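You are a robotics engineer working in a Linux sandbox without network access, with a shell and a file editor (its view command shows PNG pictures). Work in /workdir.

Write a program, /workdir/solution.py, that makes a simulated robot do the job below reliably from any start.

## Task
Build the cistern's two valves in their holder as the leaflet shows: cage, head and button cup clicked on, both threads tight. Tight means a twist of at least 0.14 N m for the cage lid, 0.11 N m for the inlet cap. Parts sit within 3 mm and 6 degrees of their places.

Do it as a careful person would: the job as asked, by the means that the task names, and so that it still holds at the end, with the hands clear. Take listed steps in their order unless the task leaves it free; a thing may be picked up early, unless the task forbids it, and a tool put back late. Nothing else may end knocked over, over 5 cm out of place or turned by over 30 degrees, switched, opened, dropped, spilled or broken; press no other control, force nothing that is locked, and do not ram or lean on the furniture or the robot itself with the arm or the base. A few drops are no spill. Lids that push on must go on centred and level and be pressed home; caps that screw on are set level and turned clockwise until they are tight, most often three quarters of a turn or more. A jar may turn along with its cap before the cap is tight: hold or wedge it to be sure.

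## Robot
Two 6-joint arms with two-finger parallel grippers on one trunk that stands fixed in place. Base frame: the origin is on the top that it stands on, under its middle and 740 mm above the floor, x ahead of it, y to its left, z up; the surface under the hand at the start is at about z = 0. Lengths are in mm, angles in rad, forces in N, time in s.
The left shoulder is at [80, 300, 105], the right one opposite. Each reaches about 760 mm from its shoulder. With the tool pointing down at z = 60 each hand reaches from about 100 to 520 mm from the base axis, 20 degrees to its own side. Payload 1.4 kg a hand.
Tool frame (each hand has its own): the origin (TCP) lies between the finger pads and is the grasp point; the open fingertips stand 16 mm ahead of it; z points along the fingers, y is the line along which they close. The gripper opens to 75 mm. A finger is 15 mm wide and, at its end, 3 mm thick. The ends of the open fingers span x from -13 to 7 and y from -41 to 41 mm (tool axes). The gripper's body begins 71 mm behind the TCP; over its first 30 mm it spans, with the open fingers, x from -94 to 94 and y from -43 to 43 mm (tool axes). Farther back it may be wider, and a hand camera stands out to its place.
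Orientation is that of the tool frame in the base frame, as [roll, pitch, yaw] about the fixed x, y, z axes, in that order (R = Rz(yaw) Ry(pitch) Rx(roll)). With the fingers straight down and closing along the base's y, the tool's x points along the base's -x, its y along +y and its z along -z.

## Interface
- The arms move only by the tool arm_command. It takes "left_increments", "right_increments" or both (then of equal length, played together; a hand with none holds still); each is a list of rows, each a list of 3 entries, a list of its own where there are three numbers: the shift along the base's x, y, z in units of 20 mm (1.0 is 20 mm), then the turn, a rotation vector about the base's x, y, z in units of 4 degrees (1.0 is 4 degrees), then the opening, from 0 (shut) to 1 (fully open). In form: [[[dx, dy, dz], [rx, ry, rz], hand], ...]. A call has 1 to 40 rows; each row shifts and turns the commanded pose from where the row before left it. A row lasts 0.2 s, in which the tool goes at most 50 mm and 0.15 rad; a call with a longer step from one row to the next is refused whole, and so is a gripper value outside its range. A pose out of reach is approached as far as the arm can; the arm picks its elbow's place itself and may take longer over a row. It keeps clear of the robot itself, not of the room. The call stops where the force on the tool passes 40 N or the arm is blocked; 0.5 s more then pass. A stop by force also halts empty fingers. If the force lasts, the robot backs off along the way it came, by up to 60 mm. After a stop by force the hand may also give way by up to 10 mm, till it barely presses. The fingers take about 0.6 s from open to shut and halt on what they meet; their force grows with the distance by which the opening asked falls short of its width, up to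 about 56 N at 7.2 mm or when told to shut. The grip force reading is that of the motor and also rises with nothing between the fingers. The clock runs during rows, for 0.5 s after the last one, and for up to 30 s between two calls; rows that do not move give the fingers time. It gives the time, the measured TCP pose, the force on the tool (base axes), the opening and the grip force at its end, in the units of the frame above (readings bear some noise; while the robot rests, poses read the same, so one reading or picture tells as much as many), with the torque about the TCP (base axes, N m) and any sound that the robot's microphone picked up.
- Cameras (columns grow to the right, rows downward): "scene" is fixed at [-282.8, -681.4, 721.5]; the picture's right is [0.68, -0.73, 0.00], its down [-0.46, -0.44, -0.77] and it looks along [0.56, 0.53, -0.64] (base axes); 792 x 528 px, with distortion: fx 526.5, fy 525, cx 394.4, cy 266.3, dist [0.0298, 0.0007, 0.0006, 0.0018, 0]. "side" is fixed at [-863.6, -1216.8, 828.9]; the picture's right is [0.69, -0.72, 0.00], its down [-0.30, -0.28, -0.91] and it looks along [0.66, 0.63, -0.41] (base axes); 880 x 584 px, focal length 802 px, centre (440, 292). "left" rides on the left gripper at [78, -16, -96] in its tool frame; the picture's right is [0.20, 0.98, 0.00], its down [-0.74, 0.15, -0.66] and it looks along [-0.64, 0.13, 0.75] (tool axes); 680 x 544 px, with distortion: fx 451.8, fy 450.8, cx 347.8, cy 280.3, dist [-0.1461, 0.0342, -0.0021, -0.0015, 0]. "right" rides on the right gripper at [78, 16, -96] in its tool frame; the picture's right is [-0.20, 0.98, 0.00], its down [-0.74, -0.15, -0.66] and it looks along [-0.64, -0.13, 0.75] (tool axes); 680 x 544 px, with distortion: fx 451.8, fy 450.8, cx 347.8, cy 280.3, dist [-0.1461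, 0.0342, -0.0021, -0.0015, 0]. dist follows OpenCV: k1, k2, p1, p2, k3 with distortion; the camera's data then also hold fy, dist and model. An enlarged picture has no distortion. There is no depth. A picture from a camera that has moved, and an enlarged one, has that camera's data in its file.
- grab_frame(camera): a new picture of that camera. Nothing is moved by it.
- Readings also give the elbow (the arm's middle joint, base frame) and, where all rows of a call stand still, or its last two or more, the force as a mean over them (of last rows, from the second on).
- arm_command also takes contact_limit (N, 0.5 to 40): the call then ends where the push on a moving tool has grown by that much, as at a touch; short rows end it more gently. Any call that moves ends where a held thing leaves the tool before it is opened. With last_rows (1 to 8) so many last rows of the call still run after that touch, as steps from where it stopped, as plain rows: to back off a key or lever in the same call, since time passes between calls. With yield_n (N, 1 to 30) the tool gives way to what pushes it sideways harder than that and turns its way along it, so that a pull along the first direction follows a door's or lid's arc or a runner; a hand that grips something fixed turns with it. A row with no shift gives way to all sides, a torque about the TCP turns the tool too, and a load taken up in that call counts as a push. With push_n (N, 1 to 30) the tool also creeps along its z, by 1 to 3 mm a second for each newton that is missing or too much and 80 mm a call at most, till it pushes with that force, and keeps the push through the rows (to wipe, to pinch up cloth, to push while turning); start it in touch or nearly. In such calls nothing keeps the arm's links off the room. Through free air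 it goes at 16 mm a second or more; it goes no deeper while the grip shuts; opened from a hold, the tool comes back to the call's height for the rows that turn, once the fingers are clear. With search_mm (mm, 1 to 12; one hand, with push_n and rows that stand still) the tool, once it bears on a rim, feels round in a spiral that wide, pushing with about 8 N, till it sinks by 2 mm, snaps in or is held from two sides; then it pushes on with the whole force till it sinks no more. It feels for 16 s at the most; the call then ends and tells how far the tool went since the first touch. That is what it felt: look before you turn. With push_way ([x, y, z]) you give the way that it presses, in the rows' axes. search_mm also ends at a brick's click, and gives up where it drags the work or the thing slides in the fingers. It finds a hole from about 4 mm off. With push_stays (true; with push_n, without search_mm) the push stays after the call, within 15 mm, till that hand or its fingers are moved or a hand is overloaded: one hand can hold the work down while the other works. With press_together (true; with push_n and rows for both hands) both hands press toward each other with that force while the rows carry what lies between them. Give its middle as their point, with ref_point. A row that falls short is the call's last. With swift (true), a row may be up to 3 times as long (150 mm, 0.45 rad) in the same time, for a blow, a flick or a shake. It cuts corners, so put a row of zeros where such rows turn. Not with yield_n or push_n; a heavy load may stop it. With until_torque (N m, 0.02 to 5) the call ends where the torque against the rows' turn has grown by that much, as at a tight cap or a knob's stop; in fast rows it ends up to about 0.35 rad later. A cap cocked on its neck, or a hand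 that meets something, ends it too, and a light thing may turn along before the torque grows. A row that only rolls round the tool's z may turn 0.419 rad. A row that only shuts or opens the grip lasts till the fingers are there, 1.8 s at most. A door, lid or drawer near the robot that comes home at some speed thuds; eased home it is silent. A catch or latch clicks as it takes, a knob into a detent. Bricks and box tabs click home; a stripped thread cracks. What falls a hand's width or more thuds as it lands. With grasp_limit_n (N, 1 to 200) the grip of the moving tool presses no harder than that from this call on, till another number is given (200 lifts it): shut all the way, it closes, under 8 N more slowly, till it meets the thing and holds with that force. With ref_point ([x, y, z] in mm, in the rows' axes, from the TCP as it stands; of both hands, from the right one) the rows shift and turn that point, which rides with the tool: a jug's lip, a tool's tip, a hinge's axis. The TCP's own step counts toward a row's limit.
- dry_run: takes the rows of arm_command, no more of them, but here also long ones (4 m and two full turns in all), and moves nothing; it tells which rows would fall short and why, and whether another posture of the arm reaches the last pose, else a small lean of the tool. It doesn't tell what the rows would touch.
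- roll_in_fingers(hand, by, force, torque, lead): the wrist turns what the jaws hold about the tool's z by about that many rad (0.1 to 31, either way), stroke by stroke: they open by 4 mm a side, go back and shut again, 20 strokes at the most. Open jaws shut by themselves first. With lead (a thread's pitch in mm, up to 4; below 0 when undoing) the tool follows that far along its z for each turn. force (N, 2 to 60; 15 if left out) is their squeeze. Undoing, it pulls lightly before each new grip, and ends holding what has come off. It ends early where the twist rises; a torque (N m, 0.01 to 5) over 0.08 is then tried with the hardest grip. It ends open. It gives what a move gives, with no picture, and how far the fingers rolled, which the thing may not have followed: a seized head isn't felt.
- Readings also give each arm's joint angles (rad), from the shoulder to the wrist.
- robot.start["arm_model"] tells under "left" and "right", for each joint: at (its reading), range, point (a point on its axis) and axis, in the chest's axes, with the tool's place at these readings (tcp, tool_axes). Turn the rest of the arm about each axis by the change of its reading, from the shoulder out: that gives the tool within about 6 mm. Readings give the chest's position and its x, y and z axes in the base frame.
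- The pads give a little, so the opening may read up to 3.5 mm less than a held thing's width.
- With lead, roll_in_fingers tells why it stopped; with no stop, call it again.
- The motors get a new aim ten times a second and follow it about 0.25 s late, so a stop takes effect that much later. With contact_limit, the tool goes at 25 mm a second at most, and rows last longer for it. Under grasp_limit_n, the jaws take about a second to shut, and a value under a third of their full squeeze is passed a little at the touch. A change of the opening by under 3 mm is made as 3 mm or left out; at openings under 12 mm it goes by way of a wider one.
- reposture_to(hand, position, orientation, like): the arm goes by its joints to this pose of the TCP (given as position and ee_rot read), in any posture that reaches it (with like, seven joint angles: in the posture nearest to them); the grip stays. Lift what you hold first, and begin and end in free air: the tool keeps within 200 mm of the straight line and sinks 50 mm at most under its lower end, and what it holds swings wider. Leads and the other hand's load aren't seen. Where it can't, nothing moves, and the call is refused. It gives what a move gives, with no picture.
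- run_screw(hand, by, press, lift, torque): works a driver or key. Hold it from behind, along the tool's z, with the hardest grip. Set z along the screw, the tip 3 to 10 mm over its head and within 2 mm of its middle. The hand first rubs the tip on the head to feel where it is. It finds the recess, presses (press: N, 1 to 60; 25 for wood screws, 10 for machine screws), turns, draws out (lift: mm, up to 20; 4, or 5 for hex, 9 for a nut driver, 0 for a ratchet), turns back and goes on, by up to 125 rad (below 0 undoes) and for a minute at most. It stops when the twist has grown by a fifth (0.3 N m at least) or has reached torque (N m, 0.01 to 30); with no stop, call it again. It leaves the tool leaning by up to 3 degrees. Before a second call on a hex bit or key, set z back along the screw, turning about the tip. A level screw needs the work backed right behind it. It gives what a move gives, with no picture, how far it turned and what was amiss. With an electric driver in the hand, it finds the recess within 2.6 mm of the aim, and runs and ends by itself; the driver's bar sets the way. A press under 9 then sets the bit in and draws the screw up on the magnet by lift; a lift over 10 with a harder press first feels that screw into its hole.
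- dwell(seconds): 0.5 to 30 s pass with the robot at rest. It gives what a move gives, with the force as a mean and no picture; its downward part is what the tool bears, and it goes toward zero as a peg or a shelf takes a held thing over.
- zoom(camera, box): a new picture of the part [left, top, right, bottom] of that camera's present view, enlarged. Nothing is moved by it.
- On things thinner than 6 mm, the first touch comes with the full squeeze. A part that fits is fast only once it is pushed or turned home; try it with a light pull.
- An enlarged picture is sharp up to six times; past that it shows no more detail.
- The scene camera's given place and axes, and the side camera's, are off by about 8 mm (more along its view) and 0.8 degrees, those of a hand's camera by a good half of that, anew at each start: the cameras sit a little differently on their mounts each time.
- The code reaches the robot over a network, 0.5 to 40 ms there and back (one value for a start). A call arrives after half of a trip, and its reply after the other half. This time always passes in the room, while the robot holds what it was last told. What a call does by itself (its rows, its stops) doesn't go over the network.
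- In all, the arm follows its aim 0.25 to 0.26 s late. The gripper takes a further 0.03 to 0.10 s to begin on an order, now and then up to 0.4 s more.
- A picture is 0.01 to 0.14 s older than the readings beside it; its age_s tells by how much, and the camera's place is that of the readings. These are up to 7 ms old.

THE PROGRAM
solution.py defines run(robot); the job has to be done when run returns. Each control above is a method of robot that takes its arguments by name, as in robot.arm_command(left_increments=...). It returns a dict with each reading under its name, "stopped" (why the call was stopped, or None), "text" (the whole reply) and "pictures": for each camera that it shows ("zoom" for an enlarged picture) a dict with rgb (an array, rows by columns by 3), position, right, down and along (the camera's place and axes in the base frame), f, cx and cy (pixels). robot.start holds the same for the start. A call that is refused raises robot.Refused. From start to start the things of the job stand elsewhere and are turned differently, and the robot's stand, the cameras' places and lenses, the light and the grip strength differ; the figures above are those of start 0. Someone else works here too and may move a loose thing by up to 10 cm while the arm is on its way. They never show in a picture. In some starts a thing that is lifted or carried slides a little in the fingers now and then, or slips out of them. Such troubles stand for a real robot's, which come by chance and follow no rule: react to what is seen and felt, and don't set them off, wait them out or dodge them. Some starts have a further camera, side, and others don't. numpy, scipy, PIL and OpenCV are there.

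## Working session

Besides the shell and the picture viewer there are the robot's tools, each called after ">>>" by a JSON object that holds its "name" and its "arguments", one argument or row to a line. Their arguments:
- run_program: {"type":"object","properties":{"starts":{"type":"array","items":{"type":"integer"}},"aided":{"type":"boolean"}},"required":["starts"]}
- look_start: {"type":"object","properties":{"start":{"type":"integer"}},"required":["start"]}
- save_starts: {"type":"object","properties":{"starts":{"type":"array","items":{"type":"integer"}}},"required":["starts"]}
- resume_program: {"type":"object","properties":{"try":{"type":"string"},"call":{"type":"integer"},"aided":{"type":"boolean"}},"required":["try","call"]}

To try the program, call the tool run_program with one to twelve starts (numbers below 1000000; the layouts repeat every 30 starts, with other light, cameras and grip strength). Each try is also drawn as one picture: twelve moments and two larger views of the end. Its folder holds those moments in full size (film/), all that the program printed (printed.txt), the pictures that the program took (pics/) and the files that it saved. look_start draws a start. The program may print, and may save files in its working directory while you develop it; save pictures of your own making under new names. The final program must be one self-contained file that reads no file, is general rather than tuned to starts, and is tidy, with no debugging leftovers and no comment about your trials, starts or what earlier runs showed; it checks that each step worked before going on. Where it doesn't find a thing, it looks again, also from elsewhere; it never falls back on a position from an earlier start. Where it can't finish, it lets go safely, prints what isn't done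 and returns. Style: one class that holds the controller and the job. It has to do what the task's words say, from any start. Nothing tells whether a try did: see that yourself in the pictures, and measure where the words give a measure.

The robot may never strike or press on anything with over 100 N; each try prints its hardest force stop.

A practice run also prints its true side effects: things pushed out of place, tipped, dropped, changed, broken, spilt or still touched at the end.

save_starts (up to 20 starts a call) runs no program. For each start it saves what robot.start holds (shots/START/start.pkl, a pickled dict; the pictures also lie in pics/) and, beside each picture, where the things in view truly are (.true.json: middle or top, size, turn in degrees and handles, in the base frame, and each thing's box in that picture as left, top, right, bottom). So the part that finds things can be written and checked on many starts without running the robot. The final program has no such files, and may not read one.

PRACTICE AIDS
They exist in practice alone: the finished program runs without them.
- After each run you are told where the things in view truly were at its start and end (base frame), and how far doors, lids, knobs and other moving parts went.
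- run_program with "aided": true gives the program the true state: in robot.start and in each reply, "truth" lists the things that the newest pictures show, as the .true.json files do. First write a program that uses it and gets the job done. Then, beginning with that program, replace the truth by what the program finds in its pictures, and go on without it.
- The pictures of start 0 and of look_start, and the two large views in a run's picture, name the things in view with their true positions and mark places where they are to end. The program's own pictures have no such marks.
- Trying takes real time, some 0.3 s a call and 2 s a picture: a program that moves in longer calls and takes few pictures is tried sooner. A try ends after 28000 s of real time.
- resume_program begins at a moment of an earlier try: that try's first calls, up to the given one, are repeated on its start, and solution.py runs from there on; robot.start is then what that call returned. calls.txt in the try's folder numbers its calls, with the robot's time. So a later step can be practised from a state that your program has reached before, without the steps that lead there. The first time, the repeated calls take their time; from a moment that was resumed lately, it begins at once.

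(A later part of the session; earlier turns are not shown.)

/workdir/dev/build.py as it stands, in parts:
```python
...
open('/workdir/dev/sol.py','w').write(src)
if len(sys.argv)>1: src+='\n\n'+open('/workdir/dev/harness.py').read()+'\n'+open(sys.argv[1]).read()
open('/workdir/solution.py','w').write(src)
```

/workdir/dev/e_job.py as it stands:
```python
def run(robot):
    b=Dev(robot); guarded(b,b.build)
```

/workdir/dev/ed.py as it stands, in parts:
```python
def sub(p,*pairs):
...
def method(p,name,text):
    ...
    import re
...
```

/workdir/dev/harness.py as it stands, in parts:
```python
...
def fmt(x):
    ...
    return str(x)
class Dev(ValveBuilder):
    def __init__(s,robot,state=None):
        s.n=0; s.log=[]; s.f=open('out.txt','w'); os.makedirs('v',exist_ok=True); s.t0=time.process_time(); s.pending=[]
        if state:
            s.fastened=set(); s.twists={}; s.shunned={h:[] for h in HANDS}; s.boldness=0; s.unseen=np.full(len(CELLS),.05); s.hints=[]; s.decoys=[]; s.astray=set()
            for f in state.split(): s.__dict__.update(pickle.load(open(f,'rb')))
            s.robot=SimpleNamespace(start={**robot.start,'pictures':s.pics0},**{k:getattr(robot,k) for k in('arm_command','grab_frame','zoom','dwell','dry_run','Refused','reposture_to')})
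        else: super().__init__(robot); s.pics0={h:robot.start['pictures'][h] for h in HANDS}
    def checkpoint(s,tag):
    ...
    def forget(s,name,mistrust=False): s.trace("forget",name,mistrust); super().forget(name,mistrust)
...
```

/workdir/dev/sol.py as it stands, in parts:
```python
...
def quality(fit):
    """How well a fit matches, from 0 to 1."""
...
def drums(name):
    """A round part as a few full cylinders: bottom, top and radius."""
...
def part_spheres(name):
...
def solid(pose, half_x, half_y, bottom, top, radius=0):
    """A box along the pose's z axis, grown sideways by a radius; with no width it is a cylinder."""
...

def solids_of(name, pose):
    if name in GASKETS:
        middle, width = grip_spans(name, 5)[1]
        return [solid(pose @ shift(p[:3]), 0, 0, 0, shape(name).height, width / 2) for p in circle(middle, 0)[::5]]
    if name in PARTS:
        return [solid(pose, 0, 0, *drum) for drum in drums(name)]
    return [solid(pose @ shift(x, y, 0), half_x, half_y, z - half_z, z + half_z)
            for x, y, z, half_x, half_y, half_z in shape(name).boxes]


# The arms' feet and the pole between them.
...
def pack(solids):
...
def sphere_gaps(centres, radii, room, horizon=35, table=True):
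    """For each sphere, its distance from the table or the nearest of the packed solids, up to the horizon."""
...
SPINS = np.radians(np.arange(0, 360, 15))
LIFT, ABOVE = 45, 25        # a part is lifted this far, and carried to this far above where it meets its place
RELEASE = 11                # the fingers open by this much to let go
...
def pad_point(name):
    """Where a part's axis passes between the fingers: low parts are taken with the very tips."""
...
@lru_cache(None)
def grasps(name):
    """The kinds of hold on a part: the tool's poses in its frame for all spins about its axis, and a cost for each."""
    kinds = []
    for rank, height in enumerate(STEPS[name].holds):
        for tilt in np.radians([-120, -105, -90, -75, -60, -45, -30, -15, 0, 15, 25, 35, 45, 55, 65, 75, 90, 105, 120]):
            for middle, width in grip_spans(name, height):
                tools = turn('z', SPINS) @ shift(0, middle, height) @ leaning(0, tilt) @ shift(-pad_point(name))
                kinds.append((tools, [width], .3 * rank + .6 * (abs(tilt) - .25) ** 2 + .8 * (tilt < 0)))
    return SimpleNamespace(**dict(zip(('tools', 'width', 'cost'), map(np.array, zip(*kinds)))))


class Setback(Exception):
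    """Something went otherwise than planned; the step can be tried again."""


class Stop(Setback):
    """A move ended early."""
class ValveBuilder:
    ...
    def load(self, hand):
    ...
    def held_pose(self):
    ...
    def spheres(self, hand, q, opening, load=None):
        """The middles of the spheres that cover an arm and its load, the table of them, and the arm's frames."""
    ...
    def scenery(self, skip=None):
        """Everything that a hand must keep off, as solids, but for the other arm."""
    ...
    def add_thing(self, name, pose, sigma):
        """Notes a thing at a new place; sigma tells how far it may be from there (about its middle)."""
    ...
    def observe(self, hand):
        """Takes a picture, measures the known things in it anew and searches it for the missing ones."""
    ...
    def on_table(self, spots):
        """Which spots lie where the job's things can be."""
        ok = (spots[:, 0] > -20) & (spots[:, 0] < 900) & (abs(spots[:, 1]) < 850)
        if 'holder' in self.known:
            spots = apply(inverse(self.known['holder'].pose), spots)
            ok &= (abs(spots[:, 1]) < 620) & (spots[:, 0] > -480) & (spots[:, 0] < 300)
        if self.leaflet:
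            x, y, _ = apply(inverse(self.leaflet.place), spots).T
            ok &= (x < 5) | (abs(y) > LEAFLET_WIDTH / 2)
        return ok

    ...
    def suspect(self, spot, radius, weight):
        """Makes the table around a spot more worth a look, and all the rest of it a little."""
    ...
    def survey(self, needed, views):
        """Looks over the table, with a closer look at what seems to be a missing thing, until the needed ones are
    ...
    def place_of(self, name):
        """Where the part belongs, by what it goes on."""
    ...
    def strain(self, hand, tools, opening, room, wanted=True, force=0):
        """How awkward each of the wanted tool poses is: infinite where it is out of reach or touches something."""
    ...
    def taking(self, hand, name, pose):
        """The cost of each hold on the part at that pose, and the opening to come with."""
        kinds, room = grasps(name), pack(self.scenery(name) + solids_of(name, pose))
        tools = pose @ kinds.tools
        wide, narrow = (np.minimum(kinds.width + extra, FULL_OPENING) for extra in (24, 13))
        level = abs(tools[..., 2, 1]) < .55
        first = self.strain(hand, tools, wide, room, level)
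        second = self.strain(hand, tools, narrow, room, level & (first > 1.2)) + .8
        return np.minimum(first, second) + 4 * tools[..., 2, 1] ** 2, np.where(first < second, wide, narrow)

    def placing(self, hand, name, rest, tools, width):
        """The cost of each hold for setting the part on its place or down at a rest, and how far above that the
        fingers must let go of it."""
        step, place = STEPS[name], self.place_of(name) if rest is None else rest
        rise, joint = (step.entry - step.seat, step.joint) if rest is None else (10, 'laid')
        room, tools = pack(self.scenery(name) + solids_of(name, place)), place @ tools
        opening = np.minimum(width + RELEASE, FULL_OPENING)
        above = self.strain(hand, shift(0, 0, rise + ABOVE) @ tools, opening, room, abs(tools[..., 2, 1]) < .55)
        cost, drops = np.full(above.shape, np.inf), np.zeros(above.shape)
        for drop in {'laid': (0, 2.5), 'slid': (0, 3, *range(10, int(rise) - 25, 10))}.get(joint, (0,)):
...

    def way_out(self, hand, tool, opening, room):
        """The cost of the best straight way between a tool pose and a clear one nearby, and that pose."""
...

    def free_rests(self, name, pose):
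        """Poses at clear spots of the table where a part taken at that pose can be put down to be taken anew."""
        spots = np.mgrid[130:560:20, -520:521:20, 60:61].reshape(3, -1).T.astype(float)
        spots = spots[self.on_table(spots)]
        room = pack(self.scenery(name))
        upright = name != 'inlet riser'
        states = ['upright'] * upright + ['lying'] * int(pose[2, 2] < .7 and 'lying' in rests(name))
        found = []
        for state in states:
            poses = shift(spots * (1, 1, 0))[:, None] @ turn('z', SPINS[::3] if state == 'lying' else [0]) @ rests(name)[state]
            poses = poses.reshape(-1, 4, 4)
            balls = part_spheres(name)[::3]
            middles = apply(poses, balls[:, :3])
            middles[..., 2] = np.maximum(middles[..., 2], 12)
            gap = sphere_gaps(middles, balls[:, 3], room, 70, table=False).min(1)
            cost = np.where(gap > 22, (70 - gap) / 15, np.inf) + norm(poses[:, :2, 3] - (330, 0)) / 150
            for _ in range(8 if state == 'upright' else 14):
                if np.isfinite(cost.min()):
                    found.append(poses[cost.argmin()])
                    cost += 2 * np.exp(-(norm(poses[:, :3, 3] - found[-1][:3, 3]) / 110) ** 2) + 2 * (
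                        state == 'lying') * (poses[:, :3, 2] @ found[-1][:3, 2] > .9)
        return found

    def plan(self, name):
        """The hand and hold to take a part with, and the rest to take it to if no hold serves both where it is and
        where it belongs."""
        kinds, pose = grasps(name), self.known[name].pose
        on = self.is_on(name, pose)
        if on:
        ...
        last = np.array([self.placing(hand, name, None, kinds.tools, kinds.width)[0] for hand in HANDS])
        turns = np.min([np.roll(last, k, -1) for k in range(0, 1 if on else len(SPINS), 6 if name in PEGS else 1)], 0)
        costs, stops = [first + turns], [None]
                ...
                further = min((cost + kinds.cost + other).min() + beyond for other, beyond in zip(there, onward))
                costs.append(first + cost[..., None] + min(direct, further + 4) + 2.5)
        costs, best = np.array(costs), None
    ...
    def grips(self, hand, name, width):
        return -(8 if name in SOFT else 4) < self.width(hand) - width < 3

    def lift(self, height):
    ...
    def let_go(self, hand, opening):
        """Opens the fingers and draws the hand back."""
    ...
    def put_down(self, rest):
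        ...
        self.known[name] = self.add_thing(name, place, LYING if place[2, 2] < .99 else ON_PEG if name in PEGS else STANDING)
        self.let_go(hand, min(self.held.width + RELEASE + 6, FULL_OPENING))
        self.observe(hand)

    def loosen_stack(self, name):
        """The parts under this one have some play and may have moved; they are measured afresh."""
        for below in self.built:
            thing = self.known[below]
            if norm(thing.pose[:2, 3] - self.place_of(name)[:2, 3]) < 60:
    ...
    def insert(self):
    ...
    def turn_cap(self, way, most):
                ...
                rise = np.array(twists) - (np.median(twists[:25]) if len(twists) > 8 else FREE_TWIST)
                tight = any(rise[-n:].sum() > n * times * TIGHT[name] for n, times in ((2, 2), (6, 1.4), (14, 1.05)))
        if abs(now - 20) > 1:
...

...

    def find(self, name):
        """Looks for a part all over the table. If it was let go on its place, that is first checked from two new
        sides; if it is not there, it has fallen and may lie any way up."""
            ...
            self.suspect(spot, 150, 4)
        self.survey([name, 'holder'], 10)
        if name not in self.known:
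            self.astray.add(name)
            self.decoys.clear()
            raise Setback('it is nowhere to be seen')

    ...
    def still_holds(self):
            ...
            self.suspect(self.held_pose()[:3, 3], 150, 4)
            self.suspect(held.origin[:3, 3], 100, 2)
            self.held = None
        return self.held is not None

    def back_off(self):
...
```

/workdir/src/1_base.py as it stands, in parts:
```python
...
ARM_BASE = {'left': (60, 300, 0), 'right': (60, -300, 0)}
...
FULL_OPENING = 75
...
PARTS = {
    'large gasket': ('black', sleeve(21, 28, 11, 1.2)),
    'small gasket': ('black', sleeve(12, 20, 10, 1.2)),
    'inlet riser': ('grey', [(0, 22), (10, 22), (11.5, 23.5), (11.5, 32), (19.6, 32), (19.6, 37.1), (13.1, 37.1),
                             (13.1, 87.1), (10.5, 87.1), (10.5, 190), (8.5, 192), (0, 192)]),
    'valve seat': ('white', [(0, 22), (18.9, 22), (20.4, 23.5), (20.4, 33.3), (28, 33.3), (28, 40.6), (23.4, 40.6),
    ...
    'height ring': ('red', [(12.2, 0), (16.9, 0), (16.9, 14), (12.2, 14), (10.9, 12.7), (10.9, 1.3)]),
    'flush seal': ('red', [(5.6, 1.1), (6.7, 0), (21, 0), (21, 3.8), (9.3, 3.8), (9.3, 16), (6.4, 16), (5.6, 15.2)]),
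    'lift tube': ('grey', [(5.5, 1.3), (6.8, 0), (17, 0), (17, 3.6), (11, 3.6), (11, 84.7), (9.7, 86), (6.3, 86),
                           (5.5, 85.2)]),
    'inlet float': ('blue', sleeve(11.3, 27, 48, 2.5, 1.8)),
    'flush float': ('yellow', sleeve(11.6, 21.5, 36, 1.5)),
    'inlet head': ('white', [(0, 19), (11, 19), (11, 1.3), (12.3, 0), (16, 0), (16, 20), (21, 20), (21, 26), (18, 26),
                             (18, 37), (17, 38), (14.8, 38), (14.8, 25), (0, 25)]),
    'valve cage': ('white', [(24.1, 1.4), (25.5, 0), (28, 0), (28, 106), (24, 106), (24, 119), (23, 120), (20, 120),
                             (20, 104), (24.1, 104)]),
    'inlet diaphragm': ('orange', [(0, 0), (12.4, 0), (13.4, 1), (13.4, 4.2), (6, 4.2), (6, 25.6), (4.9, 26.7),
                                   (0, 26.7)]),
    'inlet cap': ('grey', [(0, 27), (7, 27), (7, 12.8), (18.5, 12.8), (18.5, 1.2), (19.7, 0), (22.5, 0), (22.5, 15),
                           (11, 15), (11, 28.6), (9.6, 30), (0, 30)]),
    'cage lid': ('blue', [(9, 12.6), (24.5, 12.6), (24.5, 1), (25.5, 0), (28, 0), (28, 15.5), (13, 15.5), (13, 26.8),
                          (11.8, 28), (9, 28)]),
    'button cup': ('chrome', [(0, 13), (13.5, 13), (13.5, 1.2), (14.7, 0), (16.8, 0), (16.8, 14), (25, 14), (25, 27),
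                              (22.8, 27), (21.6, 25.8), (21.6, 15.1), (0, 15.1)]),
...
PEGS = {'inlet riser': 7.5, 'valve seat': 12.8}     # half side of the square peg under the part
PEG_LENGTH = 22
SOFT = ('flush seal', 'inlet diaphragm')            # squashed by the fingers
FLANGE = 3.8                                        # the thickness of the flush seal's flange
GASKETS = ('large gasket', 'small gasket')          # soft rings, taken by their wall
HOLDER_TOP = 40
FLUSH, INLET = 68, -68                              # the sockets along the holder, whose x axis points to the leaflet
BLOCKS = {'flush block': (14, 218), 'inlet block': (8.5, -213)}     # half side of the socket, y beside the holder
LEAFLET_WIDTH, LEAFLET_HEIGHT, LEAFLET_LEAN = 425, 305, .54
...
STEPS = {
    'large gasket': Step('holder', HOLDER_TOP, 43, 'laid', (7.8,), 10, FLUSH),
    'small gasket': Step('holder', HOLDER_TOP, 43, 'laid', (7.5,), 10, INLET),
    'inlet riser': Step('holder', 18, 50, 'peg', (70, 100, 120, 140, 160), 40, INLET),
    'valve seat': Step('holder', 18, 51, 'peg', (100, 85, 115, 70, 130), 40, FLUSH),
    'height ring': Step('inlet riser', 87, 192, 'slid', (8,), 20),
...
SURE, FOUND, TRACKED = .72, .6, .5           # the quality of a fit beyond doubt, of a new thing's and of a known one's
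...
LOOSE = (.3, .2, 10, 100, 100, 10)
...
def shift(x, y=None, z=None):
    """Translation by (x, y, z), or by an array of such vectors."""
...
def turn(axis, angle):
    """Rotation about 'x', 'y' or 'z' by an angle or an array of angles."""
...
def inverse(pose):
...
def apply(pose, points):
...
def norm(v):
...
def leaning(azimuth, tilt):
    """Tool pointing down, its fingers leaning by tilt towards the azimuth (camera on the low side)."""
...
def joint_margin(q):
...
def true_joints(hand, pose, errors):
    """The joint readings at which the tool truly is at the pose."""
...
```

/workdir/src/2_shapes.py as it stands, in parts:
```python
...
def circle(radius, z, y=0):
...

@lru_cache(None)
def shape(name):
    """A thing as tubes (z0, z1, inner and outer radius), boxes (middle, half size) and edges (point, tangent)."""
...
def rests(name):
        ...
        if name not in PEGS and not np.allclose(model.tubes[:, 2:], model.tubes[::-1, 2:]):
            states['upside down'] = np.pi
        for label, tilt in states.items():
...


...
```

```bash
cd /workdir/dev; python - <<'EOF'
from ed import *
sub('1','''GASKETS = ('large gasket', 'small gasket')          # soft rings, taken by their wall
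''','''GASKETS = ('large gasket', 'small gasket')          # soft rings, taken by their wall
TOPPLE = {'inlet head': 1.9, 'button cup': 1.75}    # tilts from which these settle on their side
THIN = 5                                            # a wall that thin can be pinched at any slant
''')
method('2','rests','''
def resting(name, tilt):
    """A part tilted on a level face, its middle over the origin."""
    rim = np.array(PARTS[name][1] + [(PEGS.get(name, 0), 0 if name in PEGS else shape(name).height / 2)], float)
    pose = turn('y', tilt) @ shift(-shape(name).middle)
    return shift(0, 0, -apply(pose, np.insert(rim, 1, 0, 1))[:, 2].min()) @ pose


@lru_cache(None)
def rests(name):
    """The poses in which a thing can rest on a level face."""
    if name not in PARTS:
        return {'upright': np.eye(4)}
    tubes, tilts = shape(name).tubes, np.radians(np.arange(30, 156))
    bottom, top, inner, outer = np.r_[tubes, [[0, PEG_LENGTH, 0, PEGS.get(name, 0) * 1.13]]].T
    centre = np.average((bottom + top) / 2, weights=(top - bottom) * (outer ** 2 - inner ** 2))
    high = [apply(resting(name, tilt), (0, 0, centre))[2] for tilt in tilts]
    lows = sorted((i for i in range(1, len(tilts) - 1) if high[i - 1] > high[i] <= high[i + 1]), key=high.__getitem__)
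    states = {'upright': 0, **dict(zip(('lying', 'leaning'), tilts[lows]))}
    if name not in PEGS and not np.allclose(tubes[:, 2:], tubes[::-1, 2:]):
        states['upside down'] = np.pi
    return {label: resting(name, tilt) for label, tilt in states.items()}
''')
s=open('/workdir/src/2_shapes.py').read().replace('@lru_cache(None)\ndef resting','def resting'); open('/workdir/src/2_shapes.py','w').write(s)
method('3','solids_of','''
def solids_of(name, pose):
    if name not in PARTS:
        return [solid(pose @ shift(x, y, 0), half_x, half_y, z - half_z, z + half_z)
                for x, y, z, half_x, half_y, half_z in shape(name).boxes]
    hollow = shape(name).height if name in GASKETS else 25 * (name == 'valve cage')     # fingers fit in that far
    middle, width = wall_at(name, 4)
    ring = [solid(pose @ shift(p[:3]), 0, 0, 0, hollow, width / 2) for p in circle(middle, 0)[::5]] if hollow else []
    return ring + [solid(pose, 0, 0, max(bottom, hollow), top, radius) for bottom, top, radius in drums(name) if top > hollow]
''')
method('3','grip_spans','''
def wall_at(name, height):
    """The mean radius and the thickness of a part's wall at that height."""
    return next(((inner + outer) / 2, outer - inner) for _, top, inner, outer in shape(name).tubes if height < top)
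''')
method('3','grasps','''
def grasps(name):
    """The kinds of hold on a part: the tool's poses in its frame for all spins about its axis, the width between the
    fingers and a cost. The cage can also be pinched by the wall at its foot, which reaches farther."""
    tilts = [*range(-150, 1, 15), *range(15, 66, 10), *range(75, 151, 15)]
    holds = [(height, tilt, name in GASKETS, .3 * rank) for rank, height in enumerate(STEPS[name].holds) for tilt in tilts]
    holds += [(4, tilt, True, 0) for tilt in (-165, -150, 150, 165, 180) if name == 'valve cage']
    kinds = []
    for height, tilt, by_wall, cost in holds:
        (radius, thickness), tilt = wall_at(name, height), np.radians(tilt)
        for aside in (-radius, radius) if by_wall else (0,):
            tools = turn('z', SPINS) @ shift(0, aside, height) @ leaning(0, tilt) @ shift(-pad_point(name))
            width = thickness if by_wall else 2 * radius + thickness
            kinds.append((tools, [width], cost + .6 * (abs(tilt) - .25) ** 2 + .8 * (tilt < 0)))
    return SimpleNamespace(**dict(zip(('tools', 'width', 'cost'), map(np.array, zip(*kinds)))))
''')
sub('6','''        level = abs(tools[..., 2, 1]) < .55
''','''        level = (abs(tools[..., 2, 1]) < .55) | (kinds.width < THIN)
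''','''        above = self.strain(hand, shift(0, 0, rise + ABOVE) @ tools, opening, room, abs(tools[..., 2, 1]) < .55)
''','''        level = (abs(tools[..., 2, 1]) < .55) | (width < THIN)
        above = self.strain(hand, shift(0, 0, rise + ABOVE) @ tools, opening, room, level)
''')
method('6','free_rests','''
    def free_rests(self, name, pose):
        """Poses at clear spots of the table where a part taken at that pose can be put down to be taken anew: between
        the arms or, if it lies far out, nearer to the arm and pointing the same way."""
        spots = np.mgrid[130:640:20, -600:601:20, 0:1].reshape(3, -1).T.astype(float)
        spots, room, balls = spots[self.on_table(spots)], pack(self.scenery(name)), part_spheres(name)[::3]
        base = min(ARM_BASE.values(), key=lambda base: norm(pose[:3, 3] - base))
        far = norm(pose[:3, 3] - base) > 620
        wanted = .3 * np.array(base[:2]) + .7 * pose[:2, 3] if far else (330, 0)
        states = [np.eye(4)] * (name != 'inlet riser') + [rests(name)['lying']] * int(pose[2, 2] < .7)
        if name in TOPPLE and pose[2, 2] < -.9:
            states.append(resting(name, TOPPLE[name]))
        found = []
        for state in states:
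            tilted = state[2, 2] < 1
            poses = (shift(spots)[:, None] @ turn('z', SPINS[::3] if tilted else [0]) @ state).reshape(-1, 4, 4)
            middles = apply(poses, balls[:, :3])
            middles[..., 2] = np.maximum(middles[..., 2], 12)
            gap = sphere_gaps(middles, balls[:, 3], room, 70, table=False).min(1)
            cost = np.where(gap > 22, (70 - gap) / 15, np.inf) + norm(poses[:, :2, 3] - wanted) / 150
            cost += 4 * far * norm(poses[:, :3, 2] - pose[:3, 2]) + self.rng.uniform(0, self.boldness, len(cost))
            for _ in range(14 if tilted else 8):
                if np.isfinite(cost.min()):
                    found.append(poses[cost.argmin()])
                    cost += 2 * np.exp(-(norm(poses[:, :3, 3] - found[-1][:3, 3]) / 110) ** 2)
                    cost += 2 * tilted * (norm(poses[:, :3, 2] - found[-1][:3, 2]) < .3)
        return found
''')
sub('6','''        turns = np.min([np.roll''','''        if name in PEGS:            # its spin is not known exactly, so the next ones should serve too
            last = np.clip(np.maximum(np.roll(last, 1, -1), np.roll(last, -1, -1)), last, last + 3)
        turns = np.min([np.roll''','''min(direct, further + 4) + 2.5''','''min(direct, further + 4, 30) + 2.5''')
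sub('7','''        return -(8 if name in SOFT else 4) < self.width(hand) - width < 3
''','''        return max(width - (8 if name in SOFT else 4), 1.2) < self.width(hand) < width + 3
''','''        self.let_go(hand, min(self.held.width + RELEASE + 6, FULL_OPENING))
        self.observe(hand)
''','''        self.let_go(hand, min(self.held.width + RELEASE + 6, FULL_OPENING))
        fit = self.observe(hand).fits.get(name)
        if place[2, 2] < .99 and name in self.known and fit and quality(fit) < TRACKED:      # it has toppled or rolled
            self.astray.add(name)
            self.forget(name)
            self.observe(hand)
''','''((2, 2), (6, 1.4), (14, 1.05))''','''((2, 1.7), (4, 1.3), (14, 1.05))''',
'''            self.suspect(held.origin[:3, 3], 100, 2)
''','''            self.suspect(held.origin[:3, 3], 100, 2)
            if norm((self.held_pose() - self.place_of(held.name))[:2, 3]) < 30:
                self.expect_on_place(held.name)
''','''        self.survey([name, 'holder'], 10)
        if name not in self.known:
            self.astray.add(name)
''','''        self.survey([name, 'holder'], 14)
        if name not in self.known:
            if name in self.astray and STEPS[name].on in self.known:
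                self.expect_on_place(name)
            self.astray.add(name)
''','''    def find(self, name):
''','''    def expect_on_place(self, name):
        self.last_seen[name] = SimpleNamespace(name=name, pose=self.place_of(name))

    def find(self, name):
''')
sub('5','(spots[:, 0] < 300)','(spots[:, 0] < 385)')
EOF
python build.py e_job.py; python t51.py | grep -o "^[a-z ]* com\|{.*" | tr '\n' ' ' | cut -c1-1500
cat > t50.py <<'EOF'
from t41 import *
exec(open('harness.py').read().split('class Dev')[0])
b=load('048_start6','inlet_head'); b.too_near_itself=lambda *a:False
t=time.time(); print(fmt(b.plan('valve cage')),time.time()-t)
b=load('048_start21','inlet_head'); b.too_near_itself=lambda *a:False
import copy
for name in ['flush seal','lift tube','inlet head','valve cage','inlet diaphragm','inlet cap','cage lid','button cup','inlet float','small gasket']:
  i=list(STEPS).index(name); b=load('048_start21',list(STEPS)[i-1].replace(' ','_')); b.too_near_itself=lambda *a:False; b.boldness=0
  for st,rest in rests(name).items():
    if st=='upright': continue
    res=[]
    for a in (0,1.6,3.2,4.5):
        th=b.known[name]=b.add_thing(name,shift(300,-20 if name not in('flush seal','lift tube') else -400,0)@turn('z',a)@rest,LOOSE)
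        try: t=time.time(); res.append(fmt(b.plan(name)).replace('array','').replace(' ',''))
        except Setback as e: res.append('NO')
        if st=='upside down': break
    print(name,st,*res,'%.1fs'%(time.time()-t))
EOF
export OMP_NUM_THREADS=1; python t50.py
```

```text
large gasket com {'upright': 0, 'lying': 90} small gasket com {'upright': 0, 'lying': 90} inlet riser com {'upright': 0, 'lying': 93} valve seat com {'upright': 0, 'lying': 101, 'leaning': 90} height ring com {'upright': 0, 'lying': 90} flush seal com {'upright': 0, 'lying': 134, 'upside down': 180} lift tube com {'upright': 0, 'lying': 94, 'upside down': 180} inlet float com {'upright': 0, 'lying': 90} flush float com {'upright': 0, 'lying': 90} inlet head com {'upright': 0, 'lying': 76, 'upside down': 180} valve cage com {'upright': 0, 'lying': 90, 'upside down': 180} inlet diaphragm com {'upright': 0, 'lying': 109, 'upside down': 180} inlet cap com {'upright': 0, 'lying': 130, 'leaning': 90, 'upside down': 180} cage lid com {'upright': 0, 'lying': 90, 'upside down': 180} button cup com {'upright': 0, 'lying': 59, 'leaning': 90, 'upside down': 180} full flush ring com {'upright': 0, 'lying': 90} half flush stud com {'upright': 0, 'lying': 90} Traceback (most recent call last):
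  File "/workdir/dev/t50.py", line 4, in <module>
    t=time.time(); print(fmt(b.plan('valve cage')),time.time()-t)
                             ~~~~~~^^^^^^^^^^^^^^
  File "/workdir/dev/sol.py", line 1784, in plan
    raise Setback('no hand can take it')
sol.Setback: no hand can take it
```

```bash
cd /workdir/dev; cat > t52.py <<'EOF'
from t41 import *
name='valve cage'
b=load('048_start6','inlet_head'); pose=b.known[name].pose; k=grasps(name); w=k.width[:,0]<5
print(pose[:3,3],k.width[w,0])
c,o=b.taking('left',name,pose); print(np.isfinite(c).sum(),np.sort(c.ravel())[:5])
room=pack(b.scenery(name)+solids_of(name,pose)); T=pose@k.tools[w]; q=true_joints('left',T,b.errors['left']); ok=joint_margin(q)>.06
m,t,_=b.spheres('left',q[ok],np.full(ok.sum(),28.)); g=sphere_gaps(m,t[:,3],room)/t[:,4]
for i in np.argsort(-g.min(1))[:6]: j=g[i].argmin(); print(g[i].min(),j,t[j],apply(inverse(pose),m[i,j]),m[i,j],T[ok][i][:3,2])
for r in b.free_rests(name,pose)[8:]:
    cc=b.taking('left',name,r)[0]; print(r[:2,3],r[:2,2],cc[w].min(),cc[~w].min())
EOF
python t52.py
```

```text
[782.14 279.53  28.23] [3.9 3.9 3.9 3.9 3.9 3.9 3.9 3.9 3.9 3.9]
2 [5.05 5.65  inf  inf  inf]
1.265069580078125 110 [ 0.  0. 74. 42.  5.  0.] [ -36.68   36.04 -167.81] [652.42 391.86  65.1 ] [ 0.88 -0.48  0.  ]
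0.9249401092529297 95 [ 80. -16. -99.  20.   3.   0.] [  4.59 -92.05 -99.01] [651.02 246.78  22.77] [ 0.88 -0.48  0.  ]
-0.19379552205403647 79 [-80.  30. -79.  20.   3.   0.] [  3.96  77.99 -79.  ] [750.64 386.    24.89] [ 0.88 -0.48  0.  ]
-0.7352383931477865 79 [-80.  30. -79.  20.   3.   0.] [  10.57   24.14 -106.88] [700.25 352.36  17.79] [ 0.99  0.01 -0.12]
-0.7474352518717448 95 [ 80. -16. -99.  20.   3.   0.] [ -10.04   52.55 -116.71] [705.26 381.83  38.64] [ 0.97 -0.24  0.  ]
-0.7513298034667969 110 [ 0.  0. 74. 42.  5.  0.] [ -26.1   -47.53 -166.94] [612.87 318.34  53.8 ] [1.   0.02 0.  ]
[447.57 402.43] [ 0.71 -0.71] 6.947912419192512 0.03529581239402044
[570. 540.] [1. 0.] 4.694747199846603 0.08069936628900448
[227.57 262.43] [ 0.71 -0.71] inf 0.033631117680186354
[310. 480.] [1. 0.] inf 0.016239616069785745
[510. 400.] [-0. -1.] inf 0.3215305684164272
[467.57 257.57] [0.71 0.71] inf 0.03614042078512608
[427.57 642.43] [ 0.71 -0.71] 6.491179697457807 0.3557301844082843
[332.43 202.43] [-0.71 -0.71] inf 0.08767976928438456
[630. 660.] [-0. -1.] inf inf
[150. 120.] [1. 0.] inf 0.04438103927489151
[610. 460.] [0. 1.] inf 0.41692618605747356
[147.57 457.57] [0.71 0.71] inf 0.031191444298127955
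[247.57 642.43] [ 0.71 -0.71] inf 0.18609265815520035
[532.43 297.57] [-0.71  0.71] inf 0.024510102387937112
```

```bash
cd /workdir/dev; cat >> t52.py <<'EOF'
print('---')
room, lifted = pack(b.scenery()), pack(b.scenery(name))
for kind,spin in zip(*np.nonzero(np.isfinite(c))):
    hold=k.tools[kind,spin]; print(kind,spin,o[kind,spin],b.way_out('left',pose@hold,o[kind,spin],room)[0],b.strain('left',shift(0,0,[12,25,45])@pose@hold,3.9,lifted))
    print([round(float(b.taking('left',name,r)[0][kind].min()),1) for r in b.free_rests(name,pose)[8:]])
    T=shift(-hold[:3,2]@pose[:3,:3].T*np.array([5,11,19,29,41,55])[:,None])@pose@hold; q=true_joints('left',T,b.errors['left'])
    m,t,_=b.spheres('left',q,np.full(len(q),28.)); g=sphere_gaps(m,t[:,3],room)/t[:,4]
    for i in range(len(q)): j=g[i].argmin(); print('  ',g[i].min(),j,m[i,j],q[i])
EOF
python t52.py | sed -n '/---/,$p'
```

```text
---
77 19 27.9 inf [0.76 0.49 0.44]
[6.9, 4.7, inf, inf, inf, inf, inf, inf, inf, inf, inf, inf, inf, inf]
   1.2942314147949219 79 [745.38 386.84  45.2 ] [ 0.16  1.44  0.68 -0.51  0.65 -1.25]
   0.258755366007487 79 [740.12 389.74  45.19] [ 0.17  1.4   0.75 -0.55  0.66 -1.25]
   -0.48892466227213544 79 [733.12 393.6   45.18] [ 0.17  1.36  0.84 -0.6   0.67 -1.25]
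   -0.5631599426269531 79 [724.36 398.43  45.18] [ 0.18  1.32  0.93 -0.65  0.68 -1.25]
   -1.1112778981526692 83 [703.15 384.81  39.02] [ 0.2   1.27  1.03 -0.7   0.69 -1.25]
   -2.8244148890177407 91 [669.96 353.6   26.99] [ 0.21  1.23  1.13 -0.75  0.71 -1.25]
77 20 27.9 inf [0.39 0.23 0.22]
[6.9, 4.7, inf, inf, inf, inf, inf, inf, inf, inf, inf, inf, inf, inf]
   0.9237359364827474 95 [646.64 249.19  22.77] [ 0.14  1.37  0.79 -0.56  0.64 -0.99]
   0.9222914377848307 95 [641.38 252.09  22.77] [ 0.15  1.34  0.85 -0.59  0.64 -0.99]
   0.9203656514485677 95 [634.38 255.95  22.76] [ 0.16  1.31  0.93 -0.63  0.65 -0.99]
   0.9179579416910807 95 [625.62 260.78  22.75] [ 0.17  1.27  1.01 -0.67  0.66 -0.99]
   0.095123291015625 91 [682.18 346.77  29.81] [ 0.18  1.22  1.1  -0.72  0.67 -0.99]
   -1.909459114074707 91 [669.92 353.54  29.8 ] [ 0.2   1.18  1.2  -0.77  0.69 -0.99]
```

```bash
cd /workdir; ls runs | tail -5; wc -l src/*.py
```

```text
048_start23
048_start25
048_start5
048_start6
048_start9
   319 src/1_base.py
   382 src/2_shapes.py
   209 src/3_more.py
   211 src/4_core.py
   526 src/5_see.py
   158 src/6_plan.py
   486 src/7_act.py
  2291 total
```

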